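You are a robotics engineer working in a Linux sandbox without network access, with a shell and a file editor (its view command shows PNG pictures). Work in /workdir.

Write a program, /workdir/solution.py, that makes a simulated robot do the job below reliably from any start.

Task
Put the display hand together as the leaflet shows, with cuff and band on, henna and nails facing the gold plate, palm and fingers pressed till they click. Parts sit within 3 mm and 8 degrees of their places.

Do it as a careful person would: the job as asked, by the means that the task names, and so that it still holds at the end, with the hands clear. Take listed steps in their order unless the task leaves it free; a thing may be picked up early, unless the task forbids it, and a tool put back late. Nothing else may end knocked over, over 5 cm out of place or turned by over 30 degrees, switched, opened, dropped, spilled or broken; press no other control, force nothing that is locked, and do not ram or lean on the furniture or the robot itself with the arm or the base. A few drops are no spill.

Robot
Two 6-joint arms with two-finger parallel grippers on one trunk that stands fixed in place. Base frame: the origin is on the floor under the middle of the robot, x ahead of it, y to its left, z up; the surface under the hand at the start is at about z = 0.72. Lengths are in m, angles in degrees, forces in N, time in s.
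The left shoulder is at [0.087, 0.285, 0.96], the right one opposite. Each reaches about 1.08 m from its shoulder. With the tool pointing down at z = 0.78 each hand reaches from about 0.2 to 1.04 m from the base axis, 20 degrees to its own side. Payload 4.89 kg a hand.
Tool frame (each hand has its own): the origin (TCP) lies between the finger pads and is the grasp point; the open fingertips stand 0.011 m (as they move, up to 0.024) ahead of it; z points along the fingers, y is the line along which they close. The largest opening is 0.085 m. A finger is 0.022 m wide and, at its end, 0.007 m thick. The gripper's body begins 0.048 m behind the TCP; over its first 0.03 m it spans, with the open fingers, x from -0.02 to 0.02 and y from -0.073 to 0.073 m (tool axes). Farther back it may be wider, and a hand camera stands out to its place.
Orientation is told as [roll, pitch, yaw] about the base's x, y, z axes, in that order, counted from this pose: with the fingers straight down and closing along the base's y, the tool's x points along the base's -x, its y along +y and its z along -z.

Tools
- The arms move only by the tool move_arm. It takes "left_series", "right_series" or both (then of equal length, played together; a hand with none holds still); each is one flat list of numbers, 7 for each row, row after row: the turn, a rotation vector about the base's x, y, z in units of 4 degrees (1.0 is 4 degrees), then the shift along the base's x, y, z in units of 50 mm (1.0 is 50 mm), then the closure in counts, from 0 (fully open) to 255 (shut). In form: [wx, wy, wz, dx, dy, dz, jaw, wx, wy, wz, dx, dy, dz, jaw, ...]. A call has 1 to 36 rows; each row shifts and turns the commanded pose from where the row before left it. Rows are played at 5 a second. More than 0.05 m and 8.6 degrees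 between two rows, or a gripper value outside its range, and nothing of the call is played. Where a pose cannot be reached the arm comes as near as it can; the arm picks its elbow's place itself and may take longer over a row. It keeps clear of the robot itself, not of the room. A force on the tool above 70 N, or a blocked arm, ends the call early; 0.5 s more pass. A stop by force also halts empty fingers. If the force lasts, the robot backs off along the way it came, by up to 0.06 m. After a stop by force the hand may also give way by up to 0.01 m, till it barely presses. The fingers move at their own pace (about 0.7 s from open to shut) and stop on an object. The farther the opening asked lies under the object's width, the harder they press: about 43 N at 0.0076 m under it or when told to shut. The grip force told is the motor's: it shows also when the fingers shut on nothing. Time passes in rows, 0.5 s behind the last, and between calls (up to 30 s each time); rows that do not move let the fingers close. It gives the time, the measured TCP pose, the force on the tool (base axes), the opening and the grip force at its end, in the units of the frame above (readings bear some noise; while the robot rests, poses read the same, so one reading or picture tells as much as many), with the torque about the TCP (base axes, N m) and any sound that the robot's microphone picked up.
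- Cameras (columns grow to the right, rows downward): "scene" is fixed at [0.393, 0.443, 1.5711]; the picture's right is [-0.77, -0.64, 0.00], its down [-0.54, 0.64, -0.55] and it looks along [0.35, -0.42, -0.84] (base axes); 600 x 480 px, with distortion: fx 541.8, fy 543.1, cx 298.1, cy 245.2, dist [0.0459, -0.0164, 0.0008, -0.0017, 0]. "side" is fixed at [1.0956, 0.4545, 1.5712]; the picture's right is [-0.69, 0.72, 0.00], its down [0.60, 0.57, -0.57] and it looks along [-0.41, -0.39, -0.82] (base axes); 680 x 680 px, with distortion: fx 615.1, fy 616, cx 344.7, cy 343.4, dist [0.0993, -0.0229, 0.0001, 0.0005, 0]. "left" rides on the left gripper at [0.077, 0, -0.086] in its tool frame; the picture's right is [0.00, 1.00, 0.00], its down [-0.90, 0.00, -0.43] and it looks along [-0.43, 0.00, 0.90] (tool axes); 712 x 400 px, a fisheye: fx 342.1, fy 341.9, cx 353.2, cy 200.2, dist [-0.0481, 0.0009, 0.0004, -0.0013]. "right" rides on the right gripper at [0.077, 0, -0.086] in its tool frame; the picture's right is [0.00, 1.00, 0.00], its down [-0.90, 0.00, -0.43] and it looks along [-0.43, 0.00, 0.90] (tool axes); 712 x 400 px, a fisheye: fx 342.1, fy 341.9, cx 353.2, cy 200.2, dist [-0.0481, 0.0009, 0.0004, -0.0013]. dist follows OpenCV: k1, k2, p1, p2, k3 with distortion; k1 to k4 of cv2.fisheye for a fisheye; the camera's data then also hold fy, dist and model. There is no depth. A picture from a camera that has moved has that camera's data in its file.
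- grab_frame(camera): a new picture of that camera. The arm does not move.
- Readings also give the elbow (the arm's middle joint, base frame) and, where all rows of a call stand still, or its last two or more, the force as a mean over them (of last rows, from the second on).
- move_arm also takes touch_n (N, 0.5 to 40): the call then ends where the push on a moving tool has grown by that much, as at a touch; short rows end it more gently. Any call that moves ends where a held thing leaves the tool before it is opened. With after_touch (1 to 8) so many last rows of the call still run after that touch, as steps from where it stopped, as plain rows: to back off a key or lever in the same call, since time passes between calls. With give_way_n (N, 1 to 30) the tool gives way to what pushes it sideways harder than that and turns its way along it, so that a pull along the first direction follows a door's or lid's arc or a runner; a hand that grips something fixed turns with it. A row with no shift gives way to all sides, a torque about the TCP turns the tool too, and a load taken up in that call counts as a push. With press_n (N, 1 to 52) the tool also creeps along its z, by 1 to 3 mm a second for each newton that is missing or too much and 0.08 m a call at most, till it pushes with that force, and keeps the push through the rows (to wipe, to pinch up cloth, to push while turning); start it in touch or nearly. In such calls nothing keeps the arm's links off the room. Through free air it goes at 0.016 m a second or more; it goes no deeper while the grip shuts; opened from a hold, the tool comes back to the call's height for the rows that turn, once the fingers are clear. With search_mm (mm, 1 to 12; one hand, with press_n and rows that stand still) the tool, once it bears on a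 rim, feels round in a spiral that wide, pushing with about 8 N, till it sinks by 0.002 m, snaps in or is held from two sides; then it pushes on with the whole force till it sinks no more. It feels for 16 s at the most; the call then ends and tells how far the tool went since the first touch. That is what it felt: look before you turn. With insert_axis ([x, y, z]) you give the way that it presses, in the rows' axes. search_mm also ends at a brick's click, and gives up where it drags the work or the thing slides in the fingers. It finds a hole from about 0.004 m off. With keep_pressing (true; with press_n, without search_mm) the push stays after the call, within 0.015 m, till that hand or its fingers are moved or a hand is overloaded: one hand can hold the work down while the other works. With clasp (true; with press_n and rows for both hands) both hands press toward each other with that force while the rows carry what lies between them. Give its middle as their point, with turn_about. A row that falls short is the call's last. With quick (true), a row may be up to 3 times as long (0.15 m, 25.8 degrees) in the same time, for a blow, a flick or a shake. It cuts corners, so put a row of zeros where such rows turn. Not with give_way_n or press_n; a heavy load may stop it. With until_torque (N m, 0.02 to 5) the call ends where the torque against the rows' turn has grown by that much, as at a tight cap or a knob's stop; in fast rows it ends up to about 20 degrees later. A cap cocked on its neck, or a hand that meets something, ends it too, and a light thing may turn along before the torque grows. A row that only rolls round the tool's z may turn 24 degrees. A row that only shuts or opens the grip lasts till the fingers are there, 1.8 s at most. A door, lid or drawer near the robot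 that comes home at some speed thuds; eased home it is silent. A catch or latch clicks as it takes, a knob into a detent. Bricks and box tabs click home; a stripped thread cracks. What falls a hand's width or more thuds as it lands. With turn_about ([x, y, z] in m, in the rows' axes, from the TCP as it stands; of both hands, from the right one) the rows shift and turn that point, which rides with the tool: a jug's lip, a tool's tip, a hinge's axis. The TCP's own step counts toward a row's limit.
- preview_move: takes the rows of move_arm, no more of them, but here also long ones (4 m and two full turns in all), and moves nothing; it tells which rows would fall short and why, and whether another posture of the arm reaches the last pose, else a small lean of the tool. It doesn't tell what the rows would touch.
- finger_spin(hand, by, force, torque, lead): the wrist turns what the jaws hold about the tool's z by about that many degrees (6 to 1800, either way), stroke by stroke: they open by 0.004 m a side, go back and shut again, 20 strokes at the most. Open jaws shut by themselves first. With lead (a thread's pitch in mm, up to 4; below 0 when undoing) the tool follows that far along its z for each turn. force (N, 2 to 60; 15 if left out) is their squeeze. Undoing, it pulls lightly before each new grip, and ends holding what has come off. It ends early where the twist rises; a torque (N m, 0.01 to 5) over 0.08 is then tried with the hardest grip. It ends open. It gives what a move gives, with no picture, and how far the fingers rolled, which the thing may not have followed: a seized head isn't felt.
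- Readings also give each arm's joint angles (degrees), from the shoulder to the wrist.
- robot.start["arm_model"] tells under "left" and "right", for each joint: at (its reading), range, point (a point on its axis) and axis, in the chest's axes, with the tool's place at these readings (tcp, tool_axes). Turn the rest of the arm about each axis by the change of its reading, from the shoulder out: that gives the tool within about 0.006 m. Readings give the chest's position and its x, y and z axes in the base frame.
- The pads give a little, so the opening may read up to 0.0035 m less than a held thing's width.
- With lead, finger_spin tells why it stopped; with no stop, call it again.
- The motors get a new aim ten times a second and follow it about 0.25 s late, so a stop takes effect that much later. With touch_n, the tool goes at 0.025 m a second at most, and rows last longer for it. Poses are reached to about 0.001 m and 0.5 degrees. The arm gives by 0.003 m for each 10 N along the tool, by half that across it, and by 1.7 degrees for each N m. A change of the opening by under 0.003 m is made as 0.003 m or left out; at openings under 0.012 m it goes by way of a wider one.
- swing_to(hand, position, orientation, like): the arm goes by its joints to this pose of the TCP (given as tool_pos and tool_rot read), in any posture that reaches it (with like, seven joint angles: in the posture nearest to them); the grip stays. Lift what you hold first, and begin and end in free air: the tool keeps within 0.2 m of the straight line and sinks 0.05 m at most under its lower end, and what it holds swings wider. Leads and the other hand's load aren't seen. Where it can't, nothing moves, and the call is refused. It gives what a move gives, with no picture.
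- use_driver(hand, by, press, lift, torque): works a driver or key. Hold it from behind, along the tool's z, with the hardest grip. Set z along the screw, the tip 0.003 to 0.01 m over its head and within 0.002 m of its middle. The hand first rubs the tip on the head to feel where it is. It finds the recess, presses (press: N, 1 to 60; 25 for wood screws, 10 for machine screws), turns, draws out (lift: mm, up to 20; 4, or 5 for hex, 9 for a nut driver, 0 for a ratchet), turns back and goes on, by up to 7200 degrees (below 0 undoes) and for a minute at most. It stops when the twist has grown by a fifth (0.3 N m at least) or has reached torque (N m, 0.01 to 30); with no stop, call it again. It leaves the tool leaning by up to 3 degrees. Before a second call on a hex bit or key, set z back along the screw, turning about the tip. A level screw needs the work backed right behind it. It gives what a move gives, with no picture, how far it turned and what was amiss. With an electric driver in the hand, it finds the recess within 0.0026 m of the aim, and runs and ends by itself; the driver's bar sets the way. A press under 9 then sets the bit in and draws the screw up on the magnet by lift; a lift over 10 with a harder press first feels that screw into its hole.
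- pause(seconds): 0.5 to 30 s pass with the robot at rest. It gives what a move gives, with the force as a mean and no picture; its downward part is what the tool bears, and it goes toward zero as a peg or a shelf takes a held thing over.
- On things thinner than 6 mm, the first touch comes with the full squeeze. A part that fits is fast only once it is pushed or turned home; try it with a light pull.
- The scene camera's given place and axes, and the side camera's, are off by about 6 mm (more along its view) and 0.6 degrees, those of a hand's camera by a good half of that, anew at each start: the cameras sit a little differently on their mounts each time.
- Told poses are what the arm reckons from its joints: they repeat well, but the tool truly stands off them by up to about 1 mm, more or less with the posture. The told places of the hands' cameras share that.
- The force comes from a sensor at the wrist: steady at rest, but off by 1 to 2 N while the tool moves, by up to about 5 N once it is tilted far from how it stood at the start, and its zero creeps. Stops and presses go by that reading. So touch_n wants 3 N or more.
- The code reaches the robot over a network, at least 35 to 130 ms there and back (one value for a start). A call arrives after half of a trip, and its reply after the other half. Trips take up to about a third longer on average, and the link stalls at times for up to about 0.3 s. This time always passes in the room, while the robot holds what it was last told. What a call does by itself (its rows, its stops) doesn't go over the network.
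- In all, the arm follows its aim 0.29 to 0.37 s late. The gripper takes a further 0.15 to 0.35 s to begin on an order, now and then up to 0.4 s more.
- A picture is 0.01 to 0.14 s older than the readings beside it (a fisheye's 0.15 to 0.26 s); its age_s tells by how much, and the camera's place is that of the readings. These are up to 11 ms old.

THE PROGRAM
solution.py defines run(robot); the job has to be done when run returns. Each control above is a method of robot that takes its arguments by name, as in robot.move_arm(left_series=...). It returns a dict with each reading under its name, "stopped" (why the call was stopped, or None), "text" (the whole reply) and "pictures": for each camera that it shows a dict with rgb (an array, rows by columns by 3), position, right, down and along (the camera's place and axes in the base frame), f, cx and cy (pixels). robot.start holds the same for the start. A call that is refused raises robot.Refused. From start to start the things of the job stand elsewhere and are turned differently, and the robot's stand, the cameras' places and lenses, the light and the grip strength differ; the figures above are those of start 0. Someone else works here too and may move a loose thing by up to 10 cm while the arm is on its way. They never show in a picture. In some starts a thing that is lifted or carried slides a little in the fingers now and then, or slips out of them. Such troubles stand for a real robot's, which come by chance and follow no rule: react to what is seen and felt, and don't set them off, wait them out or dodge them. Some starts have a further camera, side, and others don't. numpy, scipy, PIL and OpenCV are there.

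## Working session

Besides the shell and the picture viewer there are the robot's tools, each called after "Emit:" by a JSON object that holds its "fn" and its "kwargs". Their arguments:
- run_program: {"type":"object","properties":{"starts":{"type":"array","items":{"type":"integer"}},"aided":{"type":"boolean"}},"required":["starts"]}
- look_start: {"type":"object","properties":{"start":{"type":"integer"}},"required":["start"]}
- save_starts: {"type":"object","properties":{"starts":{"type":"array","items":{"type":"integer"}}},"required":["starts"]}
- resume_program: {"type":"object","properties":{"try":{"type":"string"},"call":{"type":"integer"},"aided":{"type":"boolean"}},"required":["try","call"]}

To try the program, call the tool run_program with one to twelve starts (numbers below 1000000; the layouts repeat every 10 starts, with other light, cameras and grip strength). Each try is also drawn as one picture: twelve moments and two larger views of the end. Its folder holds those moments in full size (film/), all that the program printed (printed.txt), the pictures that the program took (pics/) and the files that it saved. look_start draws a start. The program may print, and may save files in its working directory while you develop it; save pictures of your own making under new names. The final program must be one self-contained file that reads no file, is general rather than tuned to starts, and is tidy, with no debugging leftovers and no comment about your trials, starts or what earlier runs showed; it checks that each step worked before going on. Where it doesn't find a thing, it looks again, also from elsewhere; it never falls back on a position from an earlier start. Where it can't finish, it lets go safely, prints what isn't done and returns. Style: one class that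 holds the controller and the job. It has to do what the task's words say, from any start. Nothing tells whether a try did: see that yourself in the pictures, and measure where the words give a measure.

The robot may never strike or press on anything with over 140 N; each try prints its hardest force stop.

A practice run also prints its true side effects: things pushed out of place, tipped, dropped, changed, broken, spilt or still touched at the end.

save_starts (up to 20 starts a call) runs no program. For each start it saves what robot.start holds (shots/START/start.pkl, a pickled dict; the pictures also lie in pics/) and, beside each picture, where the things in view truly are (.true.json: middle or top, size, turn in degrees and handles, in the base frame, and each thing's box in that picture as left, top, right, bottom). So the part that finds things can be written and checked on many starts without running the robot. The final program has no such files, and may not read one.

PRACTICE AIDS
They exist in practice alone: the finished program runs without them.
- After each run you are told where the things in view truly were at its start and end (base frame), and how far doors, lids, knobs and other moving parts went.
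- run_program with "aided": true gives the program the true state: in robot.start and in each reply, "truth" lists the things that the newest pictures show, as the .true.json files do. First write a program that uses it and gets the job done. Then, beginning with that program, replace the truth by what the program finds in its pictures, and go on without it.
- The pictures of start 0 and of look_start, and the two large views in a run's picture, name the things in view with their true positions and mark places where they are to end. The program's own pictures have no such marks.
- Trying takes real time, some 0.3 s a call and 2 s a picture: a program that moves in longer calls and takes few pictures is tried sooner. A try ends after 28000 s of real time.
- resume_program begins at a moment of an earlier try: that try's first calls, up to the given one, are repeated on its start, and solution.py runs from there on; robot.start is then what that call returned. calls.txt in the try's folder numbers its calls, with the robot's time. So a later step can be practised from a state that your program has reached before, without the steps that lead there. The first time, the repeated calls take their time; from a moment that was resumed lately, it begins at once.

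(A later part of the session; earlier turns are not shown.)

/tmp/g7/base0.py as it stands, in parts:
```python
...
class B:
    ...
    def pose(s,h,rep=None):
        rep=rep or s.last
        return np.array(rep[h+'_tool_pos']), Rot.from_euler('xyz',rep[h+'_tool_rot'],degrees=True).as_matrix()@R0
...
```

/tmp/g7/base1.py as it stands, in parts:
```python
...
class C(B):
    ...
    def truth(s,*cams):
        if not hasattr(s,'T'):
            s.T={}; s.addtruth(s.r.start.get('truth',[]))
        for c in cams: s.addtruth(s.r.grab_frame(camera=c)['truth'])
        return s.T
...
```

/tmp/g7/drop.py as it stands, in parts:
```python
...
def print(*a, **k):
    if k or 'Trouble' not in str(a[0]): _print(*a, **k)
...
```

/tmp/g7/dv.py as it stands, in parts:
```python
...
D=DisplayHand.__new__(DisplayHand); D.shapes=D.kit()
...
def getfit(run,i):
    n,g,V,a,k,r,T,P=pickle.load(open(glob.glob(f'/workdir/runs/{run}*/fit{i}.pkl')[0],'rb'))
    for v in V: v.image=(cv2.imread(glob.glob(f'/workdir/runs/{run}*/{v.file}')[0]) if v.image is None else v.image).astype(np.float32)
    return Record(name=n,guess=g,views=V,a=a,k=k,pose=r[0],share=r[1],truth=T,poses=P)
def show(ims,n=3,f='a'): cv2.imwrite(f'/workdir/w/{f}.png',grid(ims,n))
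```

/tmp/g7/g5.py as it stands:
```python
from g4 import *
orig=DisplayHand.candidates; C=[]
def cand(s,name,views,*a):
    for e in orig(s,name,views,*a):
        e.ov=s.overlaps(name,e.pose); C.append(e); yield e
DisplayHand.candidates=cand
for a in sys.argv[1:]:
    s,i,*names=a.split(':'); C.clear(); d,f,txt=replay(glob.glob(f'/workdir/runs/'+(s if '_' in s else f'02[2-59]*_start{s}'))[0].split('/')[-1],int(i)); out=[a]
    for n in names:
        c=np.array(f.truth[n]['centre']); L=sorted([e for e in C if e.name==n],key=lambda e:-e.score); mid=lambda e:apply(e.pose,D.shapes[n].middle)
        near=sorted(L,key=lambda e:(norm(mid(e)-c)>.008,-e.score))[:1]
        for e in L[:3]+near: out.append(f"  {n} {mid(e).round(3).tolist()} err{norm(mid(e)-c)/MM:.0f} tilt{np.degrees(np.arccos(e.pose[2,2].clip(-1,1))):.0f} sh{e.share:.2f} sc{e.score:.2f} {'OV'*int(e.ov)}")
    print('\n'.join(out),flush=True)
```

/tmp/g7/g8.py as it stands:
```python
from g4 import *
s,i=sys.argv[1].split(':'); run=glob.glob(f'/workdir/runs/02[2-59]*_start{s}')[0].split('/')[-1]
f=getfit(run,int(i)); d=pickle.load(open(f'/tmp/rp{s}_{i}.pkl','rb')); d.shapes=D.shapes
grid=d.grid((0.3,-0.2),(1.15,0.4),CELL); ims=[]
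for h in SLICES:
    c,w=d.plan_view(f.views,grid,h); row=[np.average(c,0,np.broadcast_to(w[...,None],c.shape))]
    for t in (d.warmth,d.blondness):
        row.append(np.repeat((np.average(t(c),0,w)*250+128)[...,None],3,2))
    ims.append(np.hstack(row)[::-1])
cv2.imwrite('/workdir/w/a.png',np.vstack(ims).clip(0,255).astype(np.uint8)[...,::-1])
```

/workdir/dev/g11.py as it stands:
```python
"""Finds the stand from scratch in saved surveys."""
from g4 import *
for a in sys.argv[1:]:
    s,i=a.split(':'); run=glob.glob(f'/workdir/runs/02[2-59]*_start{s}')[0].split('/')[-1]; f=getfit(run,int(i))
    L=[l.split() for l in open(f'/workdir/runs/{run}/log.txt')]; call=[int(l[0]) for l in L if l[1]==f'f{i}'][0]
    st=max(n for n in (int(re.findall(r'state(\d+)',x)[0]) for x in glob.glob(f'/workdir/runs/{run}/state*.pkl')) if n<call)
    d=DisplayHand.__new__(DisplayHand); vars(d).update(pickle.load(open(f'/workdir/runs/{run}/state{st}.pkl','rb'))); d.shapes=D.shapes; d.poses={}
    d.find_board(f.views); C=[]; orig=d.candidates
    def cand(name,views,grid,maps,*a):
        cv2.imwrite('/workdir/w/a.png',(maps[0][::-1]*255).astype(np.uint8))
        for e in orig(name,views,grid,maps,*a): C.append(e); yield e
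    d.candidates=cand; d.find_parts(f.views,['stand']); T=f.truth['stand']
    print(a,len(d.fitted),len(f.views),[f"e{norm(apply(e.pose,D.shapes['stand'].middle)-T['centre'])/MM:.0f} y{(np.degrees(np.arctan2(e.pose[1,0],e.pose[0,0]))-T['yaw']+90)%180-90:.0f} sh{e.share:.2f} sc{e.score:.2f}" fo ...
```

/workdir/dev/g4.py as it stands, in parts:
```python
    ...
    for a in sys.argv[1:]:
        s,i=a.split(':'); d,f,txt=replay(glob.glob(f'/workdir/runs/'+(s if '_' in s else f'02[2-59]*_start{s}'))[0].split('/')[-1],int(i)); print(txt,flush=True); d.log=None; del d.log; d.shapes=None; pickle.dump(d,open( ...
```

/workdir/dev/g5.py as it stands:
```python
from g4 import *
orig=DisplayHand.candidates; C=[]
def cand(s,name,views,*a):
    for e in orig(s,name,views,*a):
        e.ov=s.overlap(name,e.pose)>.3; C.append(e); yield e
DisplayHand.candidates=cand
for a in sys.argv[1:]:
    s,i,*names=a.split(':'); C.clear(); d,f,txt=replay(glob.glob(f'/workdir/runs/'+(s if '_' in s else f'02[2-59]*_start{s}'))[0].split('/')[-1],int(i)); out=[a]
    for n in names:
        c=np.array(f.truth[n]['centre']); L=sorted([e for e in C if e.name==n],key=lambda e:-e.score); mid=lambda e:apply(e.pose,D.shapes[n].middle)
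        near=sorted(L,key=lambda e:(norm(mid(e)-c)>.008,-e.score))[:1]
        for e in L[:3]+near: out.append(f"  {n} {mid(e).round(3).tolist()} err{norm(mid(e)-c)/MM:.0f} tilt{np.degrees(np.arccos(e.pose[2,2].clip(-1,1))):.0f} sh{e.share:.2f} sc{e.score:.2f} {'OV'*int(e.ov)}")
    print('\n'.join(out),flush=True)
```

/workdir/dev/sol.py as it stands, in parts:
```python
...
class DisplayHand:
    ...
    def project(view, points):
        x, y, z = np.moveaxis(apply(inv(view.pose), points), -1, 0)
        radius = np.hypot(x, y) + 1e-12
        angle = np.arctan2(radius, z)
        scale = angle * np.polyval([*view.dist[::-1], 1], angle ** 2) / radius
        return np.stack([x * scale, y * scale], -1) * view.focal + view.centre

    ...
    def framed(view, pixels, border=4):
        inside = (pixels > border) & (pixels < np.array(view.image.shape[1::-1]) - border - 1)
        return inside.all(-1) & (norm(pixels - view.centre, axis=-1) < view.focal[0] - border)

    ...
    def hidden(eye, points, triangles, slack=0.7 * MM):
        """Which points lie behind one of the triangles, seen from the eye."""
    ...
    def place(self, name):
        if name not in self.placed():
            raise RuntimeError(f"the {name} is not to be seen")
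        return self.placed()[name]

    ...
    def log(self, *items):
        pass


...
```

Emit:
{"fn": "run_program", "kwargs": {"starts": [73,74,75,76,77,78,79,80,81,82], "aided": true}}

```text
start 73: the program ran to its end; ended at 2961 s after 1684 calls; force stops 0; side effects: none; picture: runs/031_start73/film.png
truly, at the start (base frame, m): wrist stand middle [0.755, 0.131, 0.766], turned -115.0 degrees; jewelled cuff middle [0.911, 0.118, 0.735], turned -2.0 degrees; wedding band middle [1.04, 0.09, 0.741], turned 180.0 degrees; wooden palm middle [0.972, -0.024, 0.739], turned 116.0 degrees; wooden thumb middle [0.803, -0.035, 0.736], turned 177.0 degrees; wooden index finger middle [0.487, 0.074, 0.735], turned 40.0 degrees; wooden middle finger middle [0.61, 0.09, 0.768], turned 100.0 degrees; wooden ring finger middle [0.632, -0.015, 0.735], turned 0.0 degrees; wooden little finger middle [0.549, -0.115, 0.734], turned 152.0 degrees; display hand leaflet middle [0.79, -0.232, 0.853], turned 180.0 degrees; teal pile middle [0.321, -0.088, 0.77], turned 0.0 degrees; folded baby t-shirt middle [0.323, -0.081, 0.75], turned 1.0 degrees; folded baby t-shirt middle [0.321, -0.085, 0.73], turned -1.0 degrees
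truly, at the end (base frame, m): wrist stand middle [0.46, 0.27, 0.759], turned -180.0 degrees; jewelled cuff middle [0.46, 0.271, 0.748], turned 141.0 degrees; wedding band middle [0.45, 0.269, 0.884], turned -9.0 degrees; wooden palm middle [0.472, 0.27, 0.831], turned -180.0 degrees; wooden thumb middle [0.521, 0.271, 0.845], turned -178.0 degrees; wooden index finger middle [0.491, 0.27, 0.901], turned 178.0 degrees; wooden middle finger middle [0.47, 0.27, 0.905], turned -180.0 degrees; wooden ring finger middle [0.449, 0.27, 0.902], turned 180.0 degrees; wooden little finger middle [0.429, 0.27, 0.895], turned 179.0 degrees

start 74: the program ran to its end; ended at 2660 s after 1587 calls; force stops 0; side effects: none; picture: runs/031_start74/film.png
truly, at the start (base frame, m): wrist stand middle [0.76, 0.106, 0.766], turned -47.0 degrees; jewelled cuff middle [0.917, 0.095, 0.735], turned -110.0 degrees; wedding band middle [1.04, 0.09, 0.741], turned 180.0 degrees; wooden palm middle [0.944, 0.0, 0.739], turned 30.0 degrees; wooden thumb middle [0.728, -0.096, 0.735], turned 90.0 degrees; wooden index finger middle [0.562, 0.171, 0.733], turned 157.0 degrees; wooden middle finger middle [0.61, 0.09, 0.768], turned 100.0 degrees; wooden ring finger middle [0.792, -0.021, 0.735], turned 89.0 degrees; wooden little finger middle [0.457, 0.009, 0.735], turned -5.0 degrees; display hand leaflet middle [0.79, -0.24, 0.853], turned -180.0 degrees
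truly, at the end (base frame, m): wrist stand middle [0.46, 0.271, 0.759], turned -179.0 degrees; jewelled cuff middle [0.459, 0.272, 0.748], turned 41.0 degrees; wedding band middle [0.449, 0.272, 0.884], turned 158.0 degrees; wooden palm middle [0.472, 0.272, 0.831], turned -179.0 degrees; wooden thumb middle [0.521, 0.273, 0.845], turned -178.0 degrees; wooden index finger middle [0.491, 0.272, 0.901], turned -180.0 degrees; wooden middle finger middle [0.47, 0.272, 0.905], turned -178.0 degrees; wooden ring finger middle [0.449, 0.271, 0.902], turned -180.0 degrees; wooden little finger middle [0.429, 0.271, 0.895], turned -179.0 degrees

start 75: the simulator could not run this start; take another

start 76: the program ran to its end; ended at 3541 s after 1854 calls; force stops 0; side effects: none; picture: runs/031_start76/film.png
truly, at the start (base frame, m): wrist stand middle [0.755, 0.1, 0.766], turned 15.0 degrees; jewelled cuff middle [0.931, 0.168, 0.734], turned -30.0 degrees; wedding band middle [1.04, 0.09, 0.741], turned 180.0 degrees; wooden palm middle [1.05, -0.079, 0.739], turned 2.0 degrees; wooden thumb middle [0.525, -0.014, 0.735], turned -30.0 degrees; wooden index finger middle [0.501, 0.148, 0.735], turned 163.0 degrees; wooden middle finger middle [0.61, 0.09, 0.768], turned 100.0 degrees; wooden ring finger middle [0.794, -0.072, 0.735], turned 41.0 degrees; wooden little finger middle [0.672, -0.031, 0.735], turned 61.0 degrees; display hand leaflet middle [0.78, -0.234, 0.853], turned 179.0 degrees; teal pile middle [0.321, -0.088, 0.77], turned 0.0 degrees; folded baby t-shirt middle [0.323, -0.081, 0.75], turned 1.0 degrees; folded baby t-shirt middle [0.321, -0.085, 0.73], turned -1.0 degrees; blue felt board middle [0.79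, 0.02, 0.731], turned 180.0 degrees
truly, at the end (base frame, m): wrist stand middle [0.461, 0.289, 0.759], turned 180.0 degrees; jewelled cuff middle [0.459, 0.288, 0.748], turned 139.0 degrees; wedding band middle [0.451, 0.289, 0.884], turned 109.0 degrees; wooden palm middle [0.473, 0.288, 0.831], turned 179.0 degrees; wooden thumb middle [0.522, 0.287, 0.845], turned -179.0 degrees; wooden index finger middle [0.492, 0.288, 0.901], turned 180.0 degrees; wooden middle finger middle [0.471, 0.288, 0.905], turned 179.0 degrees; wooden ring finger middle [0.451, 0.289, 0.902], turned 180.0 degrees; wooden little finger middle [0.43, 0.29, 0.895], turned 178.0 degrees

start 77: the program ran to its end; ended at 5176 s after 2699 calls; force stops 0; side effects: none; picture: runs/031_start77/film.png
truly, at the start (base frame, m): wrist stand middle [0.911, 0.088, 0.766], turned -82.0 degrees; jewelled cuff middle [0.717, 0.183, 0.732], turned -13.0 degrees; wedding band middle [1.04, 0.09, 0.741], turned 180.0 degrees; wooden palm middle [0.91, -0.052, 0.739], turned -108.0 degrees; wooden thumb middle [0.47, -0.037, 0.735], turned -57.0 degrees; wooden index finger middle [0.536, 0.062, 0.735], turned 45.0 degrees; wooden middle finger middle [0.61, 0.09, 0.768], turned 100.0 degrees; wooden ring finger middle [0.789, -0.005, 0.735], turned 3.0 degrees; wooden little finger middle [0.729, -0.062, 0.735], turned 23.0 degrees; display hand leaflet middle [0.781, -0.242, 0.853], turned 180.0 degrees; teal pile middle [0.321, -0.088, 0.77], turned 0.0 degrees; folded baby t-shirt middle [0.323, -0.081, 0.75], turned 1.0 degrees; folded baby t-shirt middle [0.321, -0.085, 0.73], turned -1.0 degrees; blue felt board middle [0.79, 0.02, 0.731], turned 180.0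 degrees
truly, at the end (base frame, m): wrist stand middle [0.461, 0.29, 0.759], turned 176.0 degrees; jewelled cuff middle [0.461, 0.291, 0.748], turned -168.0 degrees; wedding band middle [0.45, 0.291, 0.884], turned 6.0 degrees; wooden palm middle [0.473, 0.289, 0.831], turned 176.0 degrees; wooden thumb middle [0.576, -0.14, 0.728], turned 56.0 degrees; wooden index finger middle [0.491, 0.288, 0.901], turned 176.0 degrees; wooden middle finger middle [0.471, 0.289, 0.905], turned 177.0 degrees; wooden ring finger middle [0.45, 0.29, 0.902], turned 176.0 degrees; wooden little finger middle [0.43, 0.292, 0.895], turned 175.0 degrees
FAILED thumb

start 78: the program ran to its end; ended at 1082 s after 530 calls; force stops 0; side effects: dh palm on the floor; picture: runs/031_start78/film.png
truly, at the start (base frame, m): wrist stand middle [0.751, 0.154, 0.766], turned -58.0 degrees; jewelled cuff middle [0.926, 0.137, 0.735], turned 144.0 degrees; wedding band middle [1.04, 0.09, 0.741], turned -180.0 degrees; wooden palm middle [0.89, -0.003, 0.739], turned 74.0 degrees; wooden thumb middle [0.737, -0.097, 0.735], turned 80.0 degrees; wooden index finger middle [0.449, 0.154, 0.734], turned 105.0 degrees; wooden middle finger middle [0.61, 0.09, 0.768], turned 100.0 degrees; wooden ring finger middle [0.602, 0.038, 0.735], turned 71.0 degrees; wooden little finger middle [0.487, -0.093, 0.735], turned 118.0 degrees; display hand leaflet middle [0.79, -0.232, 0.853], turned -180.0 degrees; teal pile middle [0.321, -0.088, 0.77], turned 0.0 degrees; folded baby t-shirt middle [0.323, -0.081, 0.75], turned 1.0 degrees; folded baby t-shirt middle [0.321, -0.085, 0.73], turned -1.0 degrees; blue felt board middle [0.79, 0.02, 0.731], turned -180.0 degrees
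truly, at the end (base frame, m): wrist stand middle [0.462, 0.292, 0.759], turned 180.0 degrees; jewelled cuff middle [0.462, 0.292, 0.748], turned -129.0 degrees; wedding band middle [0.699, 0.091, 0.731], turned 0.0 degrees; wooden palm middle [0.846, 0.644, 0.012], turned -149.0 degrees; wooden thumb middle [0.737, -0.097, 0.735], turned 79.0 degrees; wooden index finger middle [0.342, 0.088, 0.728], turned -163.0 degrees; wooden middle finger middle [0.61, 0.09, 0.768], turned 100.0 degrees; wooden ring finger middle [0.602, 0.038, 0.735], turned 71.0 degrees; wooden little finger middle [0.487, -0.093, 0.735], turned 118.0 degrees
FAILED palm

start 79: the program ran to its end; ended at 3542 s after 1946 calls; force stops 0; side effects: dh middle on the floor; picture: runs/031_start79/film.png
truly, at the start (base frame, m): wrist stand middle [0.878, 0.073, 0.766], turned -144.0 degrees; jewelled cuff middle [0.747, 0.171, 0.734], turned 162.0 degrees; wedding band middle [1.04, 0.09, 0.741], turned 180.0 degrees; wooden palm middle [1.025, -0.083, 0.739], turned 9.0 degrees; wooden thumb middle [0.478, -0.059, 0.736], turned -94.0 degrees; wooden index finger middle [0.561, 0.129, 0.735], turned 70.0 degrees; wooden middle finger middle [0.61, 0.09, 0.768], turned 100.0 degrees; wooden ring finger middle [0.69, 0.037, 0.735], turned 109.0 degrees; wooden little finger middle [0.76, -0.024, 0.735], turned 28.0 degrees; display hand leaflet middle [0.799, -0.243, 0.853], turned -180.0 degrees; blue felt board middle [0.79, 0.02, 0.731], turned 180.0 degrees; teal pile middle [0.321, -0.088, 0.77], turned 0.0 degrees
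truly, at the end (base frame, m): wrist stand middle [0.46, 0.272, 0.759], turned 180.0 degrees; jewelled cuff middle [0.46, 0.273, 0.748], turned 105.0 degrees; wedding band middle [0.45, 0.272, 0.884], turned -9.0 degrees; wooden palm middle [0.472, 0.272, 0.831], turned 179.0 degrees; wooden thumb middle [0.521, 0.272, 0.845], turned -178.0 degrees; wooden index finger middle [0.491, 0.272, 0.901], turned -180.0 degrees; wooden middle finger middle [0.171, 0.816, 0.008], turned -140.0 degrees; wooden ring finger middle [0.45, 0.272, 0.902], turned -179.0 degrees; wooden little finger middle [0.47, 0.272, 0.895], turned -91.0 degrees
FAILED middle
FAILED little

start 80: the program ran to its end; ended at 2838 s after 1579 calls; force stops 0; side effects: none; picture: runs/031_start80/film.png
truly, at the start (base frame, m): wrist stand middle [0.783, 0.119, 0.766], turned -176.0 degrees; jewelled cuff middle [0.918, 0.098, 0.735], turned -157.0 degrees; wedding band middle [1.041, 0.09, 0.741], turned 179.0 degrees; wooden palm middle [0.848, -0.078, 0.739], turned -10.0 degrees; wooden thumb middle [0.557, -0.072, 0.736], turned 34.0 degrees; wooden index finger middle [0.485, 0.195, 0.728], turned 99.0 degrees; wooden middle finger middle [0.612, 0.096, 0.768], turned 99.0 degrees; wooden ring finger middle [0.715, 0.0, 0.735], turned 73.0 degrees; wooden little finger middle [0.687, -0.045, 0.735], turned 22.0 degrees; display hand leaflet middle [0.808, -0.237, 0.853], turned -179.0 degrees; teal pile middle [0.321, -0.088, 0.77], turned 0.0 degrees; folded baby t-shirt middle [0.323, -0.081, 0.75], turned 1.0 degrees; folded baby t-shirt middle [0.321, -0.085, 0.73], turned -1.0 degrees; blue felt board middle [0.79, 0.024, 0.731], turned 179.0 degrees
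truly, at the end (base frame, m): wrist stand middle [0.459, 0.29, 0.759], turned -180.0 degrees; jewelled cuff middle [0.459, 0.291, 0.748], turned -45.0 degrees; wedding band middle [0.449, 0.291, 0.884], turned -8.0 degrees; wooden palm middle [0.472, 0.29, 0.831], turned 180.0 degrees; wooden thumb middle [0.52, 0.29, 0.845], turned -180.0 degrees; wooden index finger middle [0.49, 0.29, 0.901], turned 180.0 degrees; wooden middle finger middle [0.433, 0.224, 0.741], turned -62.0 degrees; wooden ring finger middle [0.449, 0.29, 0.902], turned -179.0 degrees; wooden little finger middle [0.428, 0.29, 0.895], turned 180.0 degrees
FAILED middle

start 81: the program ran to its end; ended at 2801 s after 1593 calls; force stops 0; side effects: none; picture: runs/031_start81/film.png
truly, at the start (base frame, m): wrist stand middle [0.8, 0.127, 0.766], turned -9.0 degrees; jewelled cuff middle [0.968, 0.113, 0.735], turned 107.0 degrees; wedding band middle [1.04, 0.09, 0.741], turned 180.0 degrees; wooden palm middle [0.813, -0.06, 0.739], turned -164.0 degrees; wooden thumb middle [0.685, -0.075, 0.736], turned -85.0 degrees; wooden index finger middle [0.494, 0.102, 0.735], turned 28.0 degrees; wooden middle finger middle [0.61, 0.09, 0.768], turned 100.0 degrees; wooden ring finger middle [0.463, -0.068, 0.735], turned 20.0 degrees; wooden little finger middle [0.53, -0.054, 0.735], turned 22.0 degrees; teal pile middle [0.321, -0.088, 0.77], turned 0.0 degrees; display hand leaflet middle [0.79, -0.232, 0.853], turned 180.0 degrees; folded baby t-shirt middle [0.323, -0.081, 0.75], turned 1.0 degrees; folded baby t-shirt middle [0.321, -0.085, 0.73], turned -1.0 degrees; blue felt board middle [0.79, 0.02, 0.731], turned 180.0 degrees
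truly, at the end (base frame, m): wrist stand middle [0.462, 0.27, 0.759], turned -180.0 degrees; jewelled cuff middle [0.462, 0.271, 0.748], turned -164.0 degrees; wedding band middle [0.452, 0.269, 0.884], turned -37.0 degrees; wooden palm middle [0.474, 0.27, 0.831], turned -179.0 degrees; wooden thumb middle [0.523, 0.27, 0.845], turned 179.0 degrees; wooden index finger middle [0.493, 0.27, 0.901], turned 178.0 degrees; wooden middle finger middle [0.472, 0.27, 0.905], turned -178.0 degrees; wooden ring finger middle [0.452, 0.269, 0.902], turned 180.0 degrees; wooden little finger middle [0.431, 0.269, 0.895], turned 178.0 degrees

start 82: the program ran to its end; ended at 2553 s after 1514 calls; force stops 0; side effects: none; picture: runs/031_start82/film.png
truly, at the start (base frame, m): wrist stand middle [0.727, 0.155, 0.766], turned 111.0 degrees; jewelled cuff middle [1.003, 0.182, 0.733], turned 25.0 degrees; wedding band middle [1.04, 0.09, 0.741], turned 180.0 degrees; wooden palm middle [0.817, -0.083, 0.739], turned 16.0 degrees; wooden thumb middle [0.568, -0.088, 0.735], turned 131.0 degrees; wooden index finger middle [0.552, 0.157, 0.734], turned 27.0 degrees; wooden middle finger middle [0.61, 0.09, 0.768], turned 100.0 degrees; wooden ring finger middle [0.573, 0.04, 0.735], turned 125.0 degrees; wooden little finger middle [0.489, -0.061, 0.735], turned 92.0 degrees; display hand leaflet middle [0.79, -0.232, 0.853], turned 180.0 degrees; blue felt board middle [0.79, 0.02, 0.731], turned 180.0 degrees; teal pile middle [0.321, -0.088, 0.77], turned 0.0 degrees; folded baby t-shirt middle [0.323, -0.081, 0.75], turned 1.0 degrees
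truly, at the end (base frame, m): wrist stand middle [0.459, 0.268, 0.759], turned 180.0 degrees; jewelled cuff middle [0.459, 0.269, 0.748], turned -98.0 degrees; wedding band middle [0.449, 0.268, 0.884], turned -68.0 degrees; wooden palm middle [0.471, 0.268, 0.831], turned -180.0 degrees; wooden thumb middle [0.52, 0.268, 0.845], turned -180.0 degrees; wooden index finger middle [0.49, 0.268, 0.901], turned 177.0 degrees; wooden middle finger middle [0.469, 0.268, 0.905], turned -180.0 degrees; wooden ring finger middle [0.449, 0.268, 0.902], turned -179.0 degrees; wooden little finger middle [0.428, 0.268, 0.895], turned 178.0 degrees
```

```bash
cd /workdir; cat dev/sd.py; python dev/sd.py 031 | cut -c1-1500
```

```text
"""Digest of a drop test: only drops, troubles and misses."""
import sys,glob,re
for d in sorted(glob.glob(f'/workdir/runs/{sys.argv[1]}*')):
    out=[]; last=''
    for l in open(d+'/log.txt'):
        w=re.sub(r'[\[\],]',' ',l).split(); k=w[2]
        if k=='DROP': out.append(f'D-{w[3][:3]}')
        elif k=='TROUBLE' and last!='DROP': out.append(f"<{w[0]} {w[1]} {' '.join(x for x in w[3:] if x!='the')[:40]}>")
        elif k=='MISSED': out.append(f"[{w[1]} miss {w[3][:3]} {w[4][0]} {' '.join(w[5:])}]")
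        elif k=='drag': out.append('drag')
        last=k
    print(d[-2:],' '.join(out))
73 D-cuf drag D-pal D-thu D-ind D-mid D-rin D-lit D-ban [f215 miss ban T 0.45 0.269 0.884 0]
74 [f2 miss lit T 0.457 0.009 0.735 93] drag D-thu D-ind D-mid D-rin [f159 miss rin F 0.449 0.271 0.903 0] D-lit D-ban
76 D-ind D-cuf [f23 miss cuf F 0.459 0.288 0.748 0] drag drag drag drag D-pal D-thu D-mid [f125 miss mid F 0.471 0.288 0.906 0] D-rin D-lit D-ban
77 <111 f9 band slipped out of left hand> D-cuf drag drag D-pal <660 f70 thumb is not where it was> drag drag drag drag drag drag drag drag <1167 f83 thumb stays out of reach> [f84 miss ban T 0.818 0.003 0.737 90] drag drag drag drag drag drag <1560 f94 thumb stays out of reach> <1617 f99 thumb stays out of reach> D-ind D-mid D-rin [f156 miss ban T 0.818 0.003 0.737 90] <2232 f189 little is not to be made out in left han> D-lit <2582 f228 band slipped out of left hand>
78 D-cuf D-pal [f40 miss pal F 0.846 0.644 0.012 90] <402 f44 palm is not to be seen> [f45 miss pal F 0.846 0.644 0.012 90] <462 f49 palm is not to be seen> [f50 miss pal F 0.846 0.644 0.012 90] <522 f54 palm is not to be seen>
79 <131 f12 cuff slipped out of left hand> drag drag D-pal D-thu D-ind D-mid [f127 miss mid T 0.171 0.816 0.008 92] [f127 miss lit F 0.76 -0.024 0.735 93] <1202 f148 right hand has no proper hold of middle> [f149 miss mid T 0.171 0.816 0.008 92] [f149 miss lit F 0.47 0.272 0.895 0] <1282 f157 right hand has no proper hold of middle> [f158 miss mid T 0.171 0.816 0.008 92] [f158 miss rin T 0.69 0.037 0.735 92] [f158 miss lit F 0.47 0.272 0.895 0] <1359 f166 right hand has no proper hold of middle> <1363 f166 ring stays out of reach> [f167 miss mid F 0.171 0.816 0.008 92] [f167 miss lit F 0.47 0.272 0.895 0] D-rin [f177 miss mid F 0.171 0.816 0.008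 92] [f177 miss rin T 0.542 0.141 0.765 0] [f177 miss lit T 0.47 0.272 0.895 0] <1529 f181 ring stays out of reach> [f182 miss mid F 0.171 0.816 0.008 92] [f182 miss lit F 0.47 0.272 0.895 0] <1664 f201 little is not to be seen> [f202 miss mid F 0.171 0.816 0.008 92] [f202 miss lit F 0.47 0.272 0.895 0] <1726 f206 little is not to be seen> [f207 miss mid F 0.171 0.816 0.008 92] [f207 miss lit F 0.47 0.272 0.895 0] <1786 f211 little is not to be seen> [f212 miss mid F 0.171 0.816 0.008 92] [f212 miss lit F 0.47 0.272 0.895 0] <1848 f216 little is not to be seen> D-ban [f220 miss mid F 0.171 0.816 0.008 92] [f220 miss lit F 0.47 0.272 0.895 0] [f220 miss ban T 0.45 0.272 0.884 0]
80 D-ind D-cuf D-thu D-mid [f115 miss mid F 0.432 0.221 0.74 113] <892 f119 middle is not to be seen> [f120 miss mid F 0.432 0.221 0.74 113] <951 f124 middle is not to be seen> <1020 f130 middle is not where it was> D-rin [f137 miss mid F 0.432 0.221 0.74 113] D-lit D-ban [f200 miss mid T 0.433 0.224 0.741 114] [f200 miss ban T 0.449 0.291 0.884 0]
81 D-ban <184 f14 left hand has no proper hold of cuff> D-cuf D-thu D-ind D-mid D-rin [f175 miss rin F 0.452 0.27 0.903 0] D-lit
82 D-cuf D-pal D-thu D-ind D-mid D-lit D-ban
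```

```bash
cd /workdir; grep -E " f(69|7[0-9]|8[0-9]|9[0-5]) " runs/031_start77/log.txt | grep -E "thumb|drag|BLOCK" | cut -c1-130; echo; grep -E " f(3[5-9]) " runs/031_start78/log.txt | cut -c1-150; grep -h -E "DROP" runs/031_start79/log.txt; grep -c BLOCKED runs/031*/log.txt | tr '\n' ' '; sed -i 's/02\[2-59\]\*/0[23][1-59]*/' dev/g4.py dev/g5.py dev/g8.py dev/g11.py; cd dev; python g4.py 77:71; python g8.py 77:71
```

```text
660 f70 confirm thumb err[-110.3   97.2    7.5] yaw -57.2/40 tilt 89.7/110 0.05785
660 f70 TROUBLE the thumb is not where it was
710 f71 found thumb err[1.4 0.  0.8] yaw 43.4/40 tilt 108.2/110 0.6321 0.9833
718 f75 seated thumb err[-58.5 418.2 118.6] yaw -170.3/40 tilt 0.0/110 0.08134 0.001596 [ 1.26 -2.41  2.48] [-0.   -0.   13.86]
726 f75 drag [ 0.94 -0.85  0.9 ] [ 7.81 44.32 -0.  ] [-0.9 -0.7  1.5]
728 f75 dragged [ 7.64 43.25 -3.7 ] [-0.3 -0.6  0.7]
774 f76 found thumb err[1.2 0.6 1. ] yaw 42.5/40 tilt 109.1/110 0.6129 0.971
781 f76 drag [ 0.03  0.29 -2.61] [ 7.81 44.32 -0.  ] [-0.8 -1.   0.9]
783 f76 dragged [ 7.53 43.89 -6.31] [-0.5 -1.5  0.2]
830 f77 found thumb err[1.  0.1 0.7] yaw 42.0/38 tilt 107.8/111 0.6603 1.029
837 f77 drag [-0.24  0.31 -1.3 ] [ 3.47 19.7  -0.  ] [-0.3 -1.3  1.3]
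839 f77 dragged [ 2.56 19.51 -5.4 ] [ 0.3 -1.3  0.5]
885 f78 found thumb err[ 1.  -0.3  0.5] yaw 30.9/36 tilt 109.1/110 0.7042 1.087
892 f78 drag [-0.81  1.23 -2.35] [ 3.47 19.7  -0.  ] [ 0.  -1.7  0.9]
894 f78 dragged [ 3.39 20.23 -5.75] [-0.4 -1.7  0.8]
942 f79 found thumb err[2.  0.2 1.2] yaw 29.3/35 tilt 109.6/110 0.7235 1.115
949 f79 drag [ 0.48  0.08 -2.2 ] [ 3.47 19.7  -0.  ] [-0.4 -1.6  1.5]
951 f79 dragged [ 3.78 19.28 -5.7 ] [-0.2 -1.4  0.7]
998 f80 found thumb err[ 1.3 -0.7  1.2] yaw 32.6/36 tilt 109.8/110 0.6854 1.07
1005 f80 drag [ 1.78 -0.32 -0.46] [ 3.47 19.7  -0.  ] [ 0.2 -1.5  1.5]
1007 f80 dragged [ 4.68 19.18 -4.46] [-0.6 -2.   0.3]
1053 f81 found thumb err[ 1.1 -0.9  1.1] yaw 47.7/53 tilt 106.4/108 0.6753 1.076
1061 f81 drag [ 1.14 -0.99  0.55] [ 6.84 18.79 -0.  ] [-0.5 -1.5  0.7]
1063 f81 dragged [ 7.74 18.51 -2.95] [-0.5 -1.9  0.9]
1110 f82 found thumb err[ 0.8 -0.2  0.9] yaw 63.2/63 tilt 100.7/102 0.7063 1.083
1118 f82 drag [ 0.6  -0.43  0.16] [17.1  46.98 -0.  ] [-0.5 -1.4  0.9]
1120 f82 dragged [18.   45.87 -3.94] [-0.3 -2.3  0.8]
1167 f83 found thumb err[0.9 0.1 0.1] yaw 64.6/40 tilt 99.0/110 0.6078 0.9726
1167 f83 TROUBLE the thumb stays out of reach
1216 f84 found thumb err[1.  0.3 0.8] yaw 46.2/40 tilt 106.9/110 0.6389 0.9922
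1224 f88 seated thumb err[-57.3 418.6 117.7] yaw -156.6/40 tilt 0.0/110 0.0839 0.009253 [ 1.66 -3.13  1.58] [-0.   -0.   27.61]
1232 f88 drag [ 0.51 -0.38  1.38] [ 4.34 24.62 -0.  ] [-0.6 -1.5  0.9]
1234 f88 dragged [ 3.61 24.32 -2.52] [-0.7 -1.9  0.4]
1281 f89 found thumb err[ 0.7 -0.3 -0.3] yaw 57.9/51 tilt 107.3/110 0.6669 1.07
1288 f89 drag [1.23 0.5  0.51] [ 6.43  7.66 -0.  ] [-0.6 -2.   0.3]
1290 f89 dragged [ 6.13  8.   -3.09] [-0.8 -2.3  1.6]
1338 f90 found thumb err[ 1.9 -0.6  0.4] yaw 46.1/46 tilt 108.0/110 0.6951 1.104
1345 f90 drag [ 0.77 -0.31  1.01] [17.1  46.98 -0.  ] [-0.7 -1.6  0.7]
1347 f90 dragged [17.87 46.59 -3.29] [-0.7 -1.9  0.4]
1393 f91 found thumb err[1.1 0.2 1.6] yaw 66.3/65 tilt 99.7/104 0.7273 1.15
1397 f91 drag [1.27 0.12 1.41] [ 6.84 18.79 -0.  ] [-0.8  0.1  1.7]
1399 f91 dragged [ 6.87 19.62 -2.79] [-1.5 -0.5  0.6]
1448 f92 found thumb err[ 0.9 -0.3  0.7] yaw 37.8/35 tilt 107.8/110 0.6453 1.018
1455 f92 drag [ 0.66 -0.5   0.7 ] [ 0. 20. -0.] [-0.6 -1.8  1.6]
1457 f92 dragged [ 0.66 20.   -3.2 ] [-1.3 -1.3  0.5]
1505 f93 found thumb err[ 1.9 -0.2  1.3] yaw 37.7/36 tilt 108.9/110 0.6855 1.065
1512 f93 drag [-0.02  0.22 -2.97] [ 6.84 18.79 -0.  ] [-0.8 -0.8  1. ]
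1514 f93 dragged [ 6.58 19.12 -7.07] [-1.9 -1.5  0.6]
1560 f94 found thumb err[1.2 0.7 2.1] yaw 57.7/56 tilt 100.6/104 0.6982 1.076
1560 f94 TROUBLE the thumb stays out of reach
1609 f95 found thumb err[ 0.9 -0.1  0.7] yaw 57.4/56 tilt 100.1/104 0.7039 1.084

303 f35 confirm palm err[-0.8  0.9  0.2] yaw 73.7/74 tilt 89.6/90 0.8143
307 f37 confirm palm err[-0.7  0.8  0. ] yaw 73.6/74 tilt 89.5/90 0.7929
313 f37 hold palm 0.078 [-0.8  1.1  1.1]
324 f38 refit palm err[ 0.9  0.5 -0.4] yaw -65.1/-65 tilt 35.6/36 [0.63 0.34 0.63 0.62 0.62 0.31 0.39] [ 0.25  0.04 -0.48]
335 f39 hold palm 0.024 [-2.9  0.4 -2.1]
342 f39 DROP palm right 1.042 [0.44 0.29 0.9 ]
343 f39 TROUBLE the palm slipped out of the right hand
403 f35 DROP palm right 0.6156 [0.45 0.23 0.9 ]
623 f66 DROP thumb right 0.4852 [0.55 0.17 0.91]
844 f97 DROP index right 0.5117 [0.53 0.21 0.96]
1042 f126 DROP middle right 0.6958 [0.47 0.27 1.06]
1470 f176 DROP ring right 0.2967 [0.55 0.15 0.98]
1873 f219 DROP band right 1.019 [0.45 0.27 0.99]
runs/031_start73/log.txt:0 runs/031_start74/log.txt:0 runs/031_start76/log.txt:0 runs/031_start77/log.txt:0 runs/031_start78/log.txt:0 runs/031_start79/log.txt:0 runs/031_start80/log.txt:0 runs/031_start81/log.txt:0 runs/031_start82/log.txt:0 77 f71 14s Traceback (most recent call last):
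  File "/workdir/dev/g8.py", line 7, in <module>
    for t in (d.warmth,d.blondness):
                       ^^^^^^^^^^^
AttributeError: 'DisplayHand' object has no attribute 'blondness'
```

View /workdir/w/a.png

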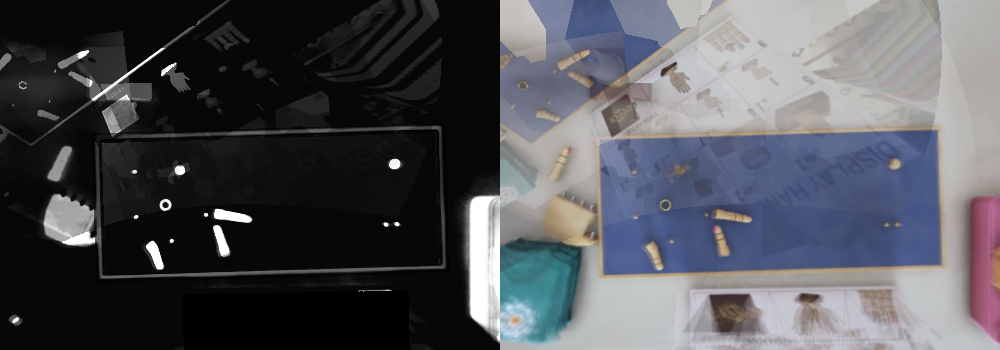

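```bash
cd /workdir/dev; cat > g8.py <<'EOF'
"""g8.py S:FIT:name ... : crops of the three nearest views around a part's true place."""
from g4 import *
ims=[]
for a in sys.argv[1:]:
    s,i,n=a.split(':'); run=glob.glob(f'/workdir/runs/'+(s if '_' in s else f'0[23][1-59]*_start{s}'))[0].split('/')[-1]
    f=getfit(run,int(i)); c=np.array(f.truth[n]['centre']); print(a,f.truth[n])
    V=sorted([v for v in f.views if D.framed(v,D.project(v,c),30) and not D.hidden(v.pose[:3,3],c[None],v.screens)],key=lambda v:norm(v.pose[:3,3]-c))[:4]
    ims+=[cv2.resize(cv2.getRectSubPix(v.image[...,::-1].clip(0,255).astype(np.uint8),(130,130),tuple(D.project(v,c))),(320,320),interpolation=cv2.INTER_CUBIC) for v in (V*4)[:4]]
show(ims,4)
EOF
python g8.py 77:71:thumb 80:115:middle
```

```text
77:71:thumb {'name': 'wooden thumb', 'centre': [0.581, -0.133, 0.728], 'size': [0.029, 0.019, 0.058], 'yaw': 40.0, 'tilt': 110, 'foot_top_z': [0.702, 0.754]}
80:115:middle {'name': 'wooden middle finger', 'centre': [0.432, 0.221, 0.74], 'size': [0.019, 0.019, 0.082], 'yaw': -125.0, 'tilt': 113, 'foot_top_z': [0.713, 0.767]}
```

View /workdir/w/a.png

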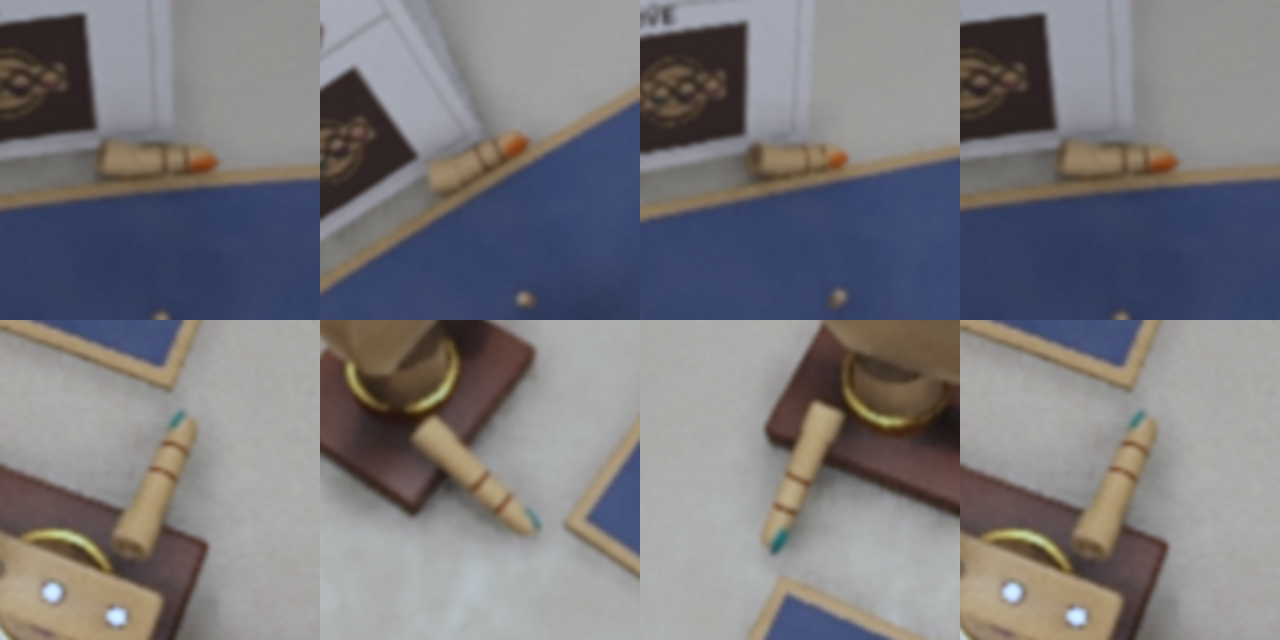

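```bash
cd /workdir/dev; export OMP_NUM_THREADS=1 OPENBLAS_NUM_THREADS=1; python g5.py 79:127:middle:little & python g5.py 80:115:middle 77:84:band; wait; grep -E " f(12[7-9]|13[0-9]|14[0-9]|158|166|177|18[01]) " ../runs/031_start79/log.txt | grep -v -E "register|watch|MISSED| stand |band" | cut -c1-170;  grep -E " f(18[6-9]) " ../runs/031_start77/log.txt | cut -c1-170;  grep -E " f(1[2-4]) " ../runs/031_start81/log.txt | cut -c1-170 | grep cuff
```

```text
79:127:middle:little
  middle [0.689, 0.036, 0.735] err1186 tilt98 sh0.71 sc1.13 
  middle [0.758, -0.021, 0.736] err1255 tilt92 sh0.57 sc0.95 
  middle [0.689, 0.036, 0.735] err1185 tilt74 sh0.49 sc0.91 
  middle [0.689, 0.036, 0.735] err1186 tilt98 sh0.71 sc1.13 
  little [0.759, -0.024, 0.736] err1 tilt92 sh0.98 sc1.39 
  little [0.7, 0.041, 0.734] err88 tilt103 sh0.62 sc1.00 
  little [0.692, 0.038, 0.735] err92 tilt88 sh0.50 sc0.88 
  little [0.759, -0.024, 0.736] err1 tilt92 sh0.98 sc1.39 
80:115:middle
  middle [0.431, 0.221, 0.74] err1 tilt112 sh0.77 sc1.15 OV
  middle [0.713, 0.0, 0.736] err358 tilt98 sh0.69 sc1.14 
  middle [0.714, -0.0, 0.735] err358 tilt82 sh0.48 sc0.93 
  middle [0.431, 0.221, 0.74] err1 tilt112 sh0.77 sc1.15 OV
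77:84:band
  band [1.041, 0.091, 0.731] err240 tilt11 sh0.46 sc0.85 OV
  band [1.039, 0.091, 0.735] err238 tilt9 sh0.44 sc0.83 OV
  band [0.478, 0.331, 0.75] err472 tilt91 sh0.80 sc0.79 
  band [0.819, 0.004, 0.739] err2 tilt90 sh0.51 sc0.66 
1093 f127 found ring err[-0.7 -0.8  0.6] yaw 100.8/109 tilt 92.7/92 0.9831 1.407
1093 f127 found middle err[ 587.2 -837.4  728. ] yaw -158.0/-140 tilt 92.0/92 0.5631 0.9436
1101 f131 seated middle err[ 301.8 -543.1  897.4] yaw 134.0/-140 tilt 0.0/92 0.102 0.665 [2.76 0.36 0.98] [ -0.    0.  -45.5]
1110 f132 confirm middle err[ 587.6 -837.7  727.3] yaw -158.2/-140 tilt 91.8/92 0.494
1114 f134 confirm middle err[ 587.8 -837.6  727.5] yaw -158.0/-140 tilt 92.0/92 0.4386
1120 f134 hold middle 0.0177 [-0.1 -0.1  0.4]
1130 f135 refit middle err[ 369.3 -727.5  894.2] yaw -84.9/-140 tilt 35.3/92 [0.36 0.3  0.34 0.35 0.36 0.18 0.21] [-0.02  0.81 -0.69]
1130 f135 nail middle 1.787e-05 0
1134 f136 nail middle 0 0
1141 f136 hold middle 0.0143 [-2.1 -0.5 -1.1]
1161 f140 refit middle err[ 299. -544.  934.] yaw 179.0/-140 tilt 0.9/92 [0.52 0.64 0.36 0.52 0.52 0.2  0.22] [-0.57 -0.2   9.62]
1161 f140 align middle [-0.69 -0.2   9.57] [ 0.22  0.84 -0.3 ]
1173 f144 refit middle err[ 298.9 -543.2  923.9] yaw 179.0/-140 tilt 1.2/92 [0.67 0.68 0.51 0.67 0.67 0.29 0.66] [-0.01  0.84  0.44]
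1173 f144 align middle [ 0.45  1.26 -0.51] [ 1.03 -0.7  -0.33]
1183 f144 lowered middle 2.291 [-0.5 -0.4  0. ] None
1193 f148 seated middle err[ 298.8 -543.8  899.9] yaw 133.9/-140 tilt 0.0/92 0.4089 0.7391 [-0.34 -0.1   3.55] [  0.   -0.  -45.5]
1202 f148 hold middle 0 [-1.9 -1.4  9. ]
1202 f148 TROUBLE the right hand has no proper hold of the middle
1256 f149 found ring err[-0.7 -0.8  1.4] yaw 99.5/109 tilt 93.1/92 0.9408 1.366
1256 f149 found middle err[ 371.5 -484.2  751.8] yaw -0.0/-140 tilt 2.1/92 0.6044 0.9163
1334 f158 found middle err[ 517.9 -779.9  728. ] yaw 113.0/-140 tilt 96.3/92 0.6831 1.108
1334 f158 found ring err[477.7 -33.2  -5.4] yaw 1.7/109 tilt 90.3/92 0.4982 0.6892
1350 f166 seated middle err[ 298.6 -544.   899.9] yaw 113.3/-140 tilt 0.0/92 0.4256 0.6787 [-0.48 -0.14  3.46] [  0.  -0. -66.]
1359 f166 hold middle 0 [-1.  -1.2  9.7]
1359 f166 TROUBLE the right hand has no proper hold of the middle
1363 f166 STATE
1363 f166 STEP ('ring',) 2442 3387
1363 f166 TROUBLE the ring stays out of reach
1521 f177 found little err[  71.6 -131.  -134.5] yaw -174.5/-91 tilt 1.1/0 0.6166 0.9258
1521 f177 found ring err[ 626.7 -305.9  -36.9] yaw 3.4/153 tilt 91.7/0 0.4934 0.6662
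1529 f181 seated ring err[-92.  129.5 135.3] yaw 179.4/153 tilt 0.0/0 0.1222 0.06113 [ 0.75 -2.23 -1.04] [ 0. -0.  0.]
1529 f181 TROUBLE the ring stays out of reach
2211 f186 confirm little err[-0.3 -0.1  0.9] yaw 21.2/23 tilt 91.9/93 0.8911
2215 f188 confirm little err[-0.1 -0.1  1.4] yaw 21.1/23 tilt 92.0/93 0.8774
2221 f188 hold little 0.0175 [-2.6 -0.4  0.4]
2232 f189 refit little err[-10.1 -13.2  58.8] yaw 91.1/-140 tilt 18.6/166 [0.09 0.11 0.09 0.12 0.11 0.12 0.11] [-1.52 -0.47  1.06]
2232 f189 TROUBLE the little is not to be made out in the left hand
2241 f189 set_down little [-0.63  0.12  1.2 ]
174 f12 confirm cuff err[ 0.5 -1.5 -0.8] yaw 0.0/107 tilt 0.3/0 0.8006
178 f14 confirm cuff err[ 0.5 -1.3 -0.4] yaw 0.0/107 tilt 0.3/0 0.7831
184 f14 hold cuff 0 [-0.5  2.   7. ]
184 f14 TROUBLE the left hand has no proper hold of the cuff
```

```bash
cd /workdir/dev; python - <<'EOF'
import glob,re,numpy as np,collections
N=collections.defaultdict(list); C=collections.defaultdict(list)
for f in glob.glob('/workdir/runs/0[23][1359]_start*/log.txt'):
    k=0
    for l in open(f):
        w=re.sub(r'[\[\]]',' ',l).split()
        if w[2]=='refit': k=0
        if w[2]=='nail': N[w[3],k].append(float(w[4])); k+=1
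        if w[2]=='confirm' and w[4]=='err':
            e=np.linalg.norm(list(map(float,w[5:8]))); C[w[3],bool(e<4)].append(float(w[-1]))
for k,v in sorted(N.items()): print(k,len(v),np.sort(v)[:6].round(2))
for k,v in sorted(C.items()): print(k,len(v),np.sort(v)[:8].round(2))
EOF
```

```text
('index', 0) 43 [0.62 0.65 0.82 0.82 0.82 0.83]
('index', 1) 43 [0.6  0.67 0.85 0.87 0.88 0.89]
('little', 0) 49 [0.17 0.69 0.83 0.84 0.87 0.88]
('little', 1) 49 [0.71 0.78 0.8  0.9  0.92 0.93]
('middle', 0) 4 [0.   0.91 0.94 0.97]
('middle', 1) 4 [0.   0.93 0.94 0.96]
('ring', 0) 46 [0.69 0.71 0.81 0.84 0.85 0.89]
('ring', 1) 46 [0.69 0.75 0.9  0.92 0.93 0.94]
('thumb', 0) 48 [0.26 0.3  0.36 0.38 0.41 0.43]
('thumb', 1) 48 [0.37 0.37 0.41 0.47 0.49 0.5 ]
('band', False) 2 [0.32 0.33]
('band', True) 181 [0.53 0.55 0.55 0.57 0.57 0.57 0.57 0.57]
('cuff', False) 3 [0.01 0.01 0.82]
('cuff', True) 187 [0.62 0.62 0.63 0.63 0.66 0.66 0.66 0.67]
('index', True) 162 [0.6  0.6  0.63 0.63 0.64 0.65 0.65 0.65]
('little', False) 1 [0.16]
('little', True) 136 [0.51 0.58 0.63 0.64 0.66 0.67 0.67 0.68]
('middle', False) 2 [0.44 0.49]
('middle', True) 107 [0.33 0.49 0.5  0.55 0.56 0.58 0.58 0.59]
('palm', False) 5 [0.1  0.76 0.76 0.84 0.84]
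('palm', True) 107 [0.59 0.61 0.64 0.66 0.66 0.66 0.67 0.67]
('ring', True) 140 [0.65 0.7  0.7  0.73 0.73 0.74 0.74 0.74]
('stand', False) 1 [0.23]
('stand', True) 172 [0.53 0.54 0.56 0.56 0.57 0.57 0.57 0.58]
('thumb', False) 1 [0.06]
('thumb', True) 109 [0.59 0.6  0.61 0.61 0.63 0.64 0.65 0.66]
```

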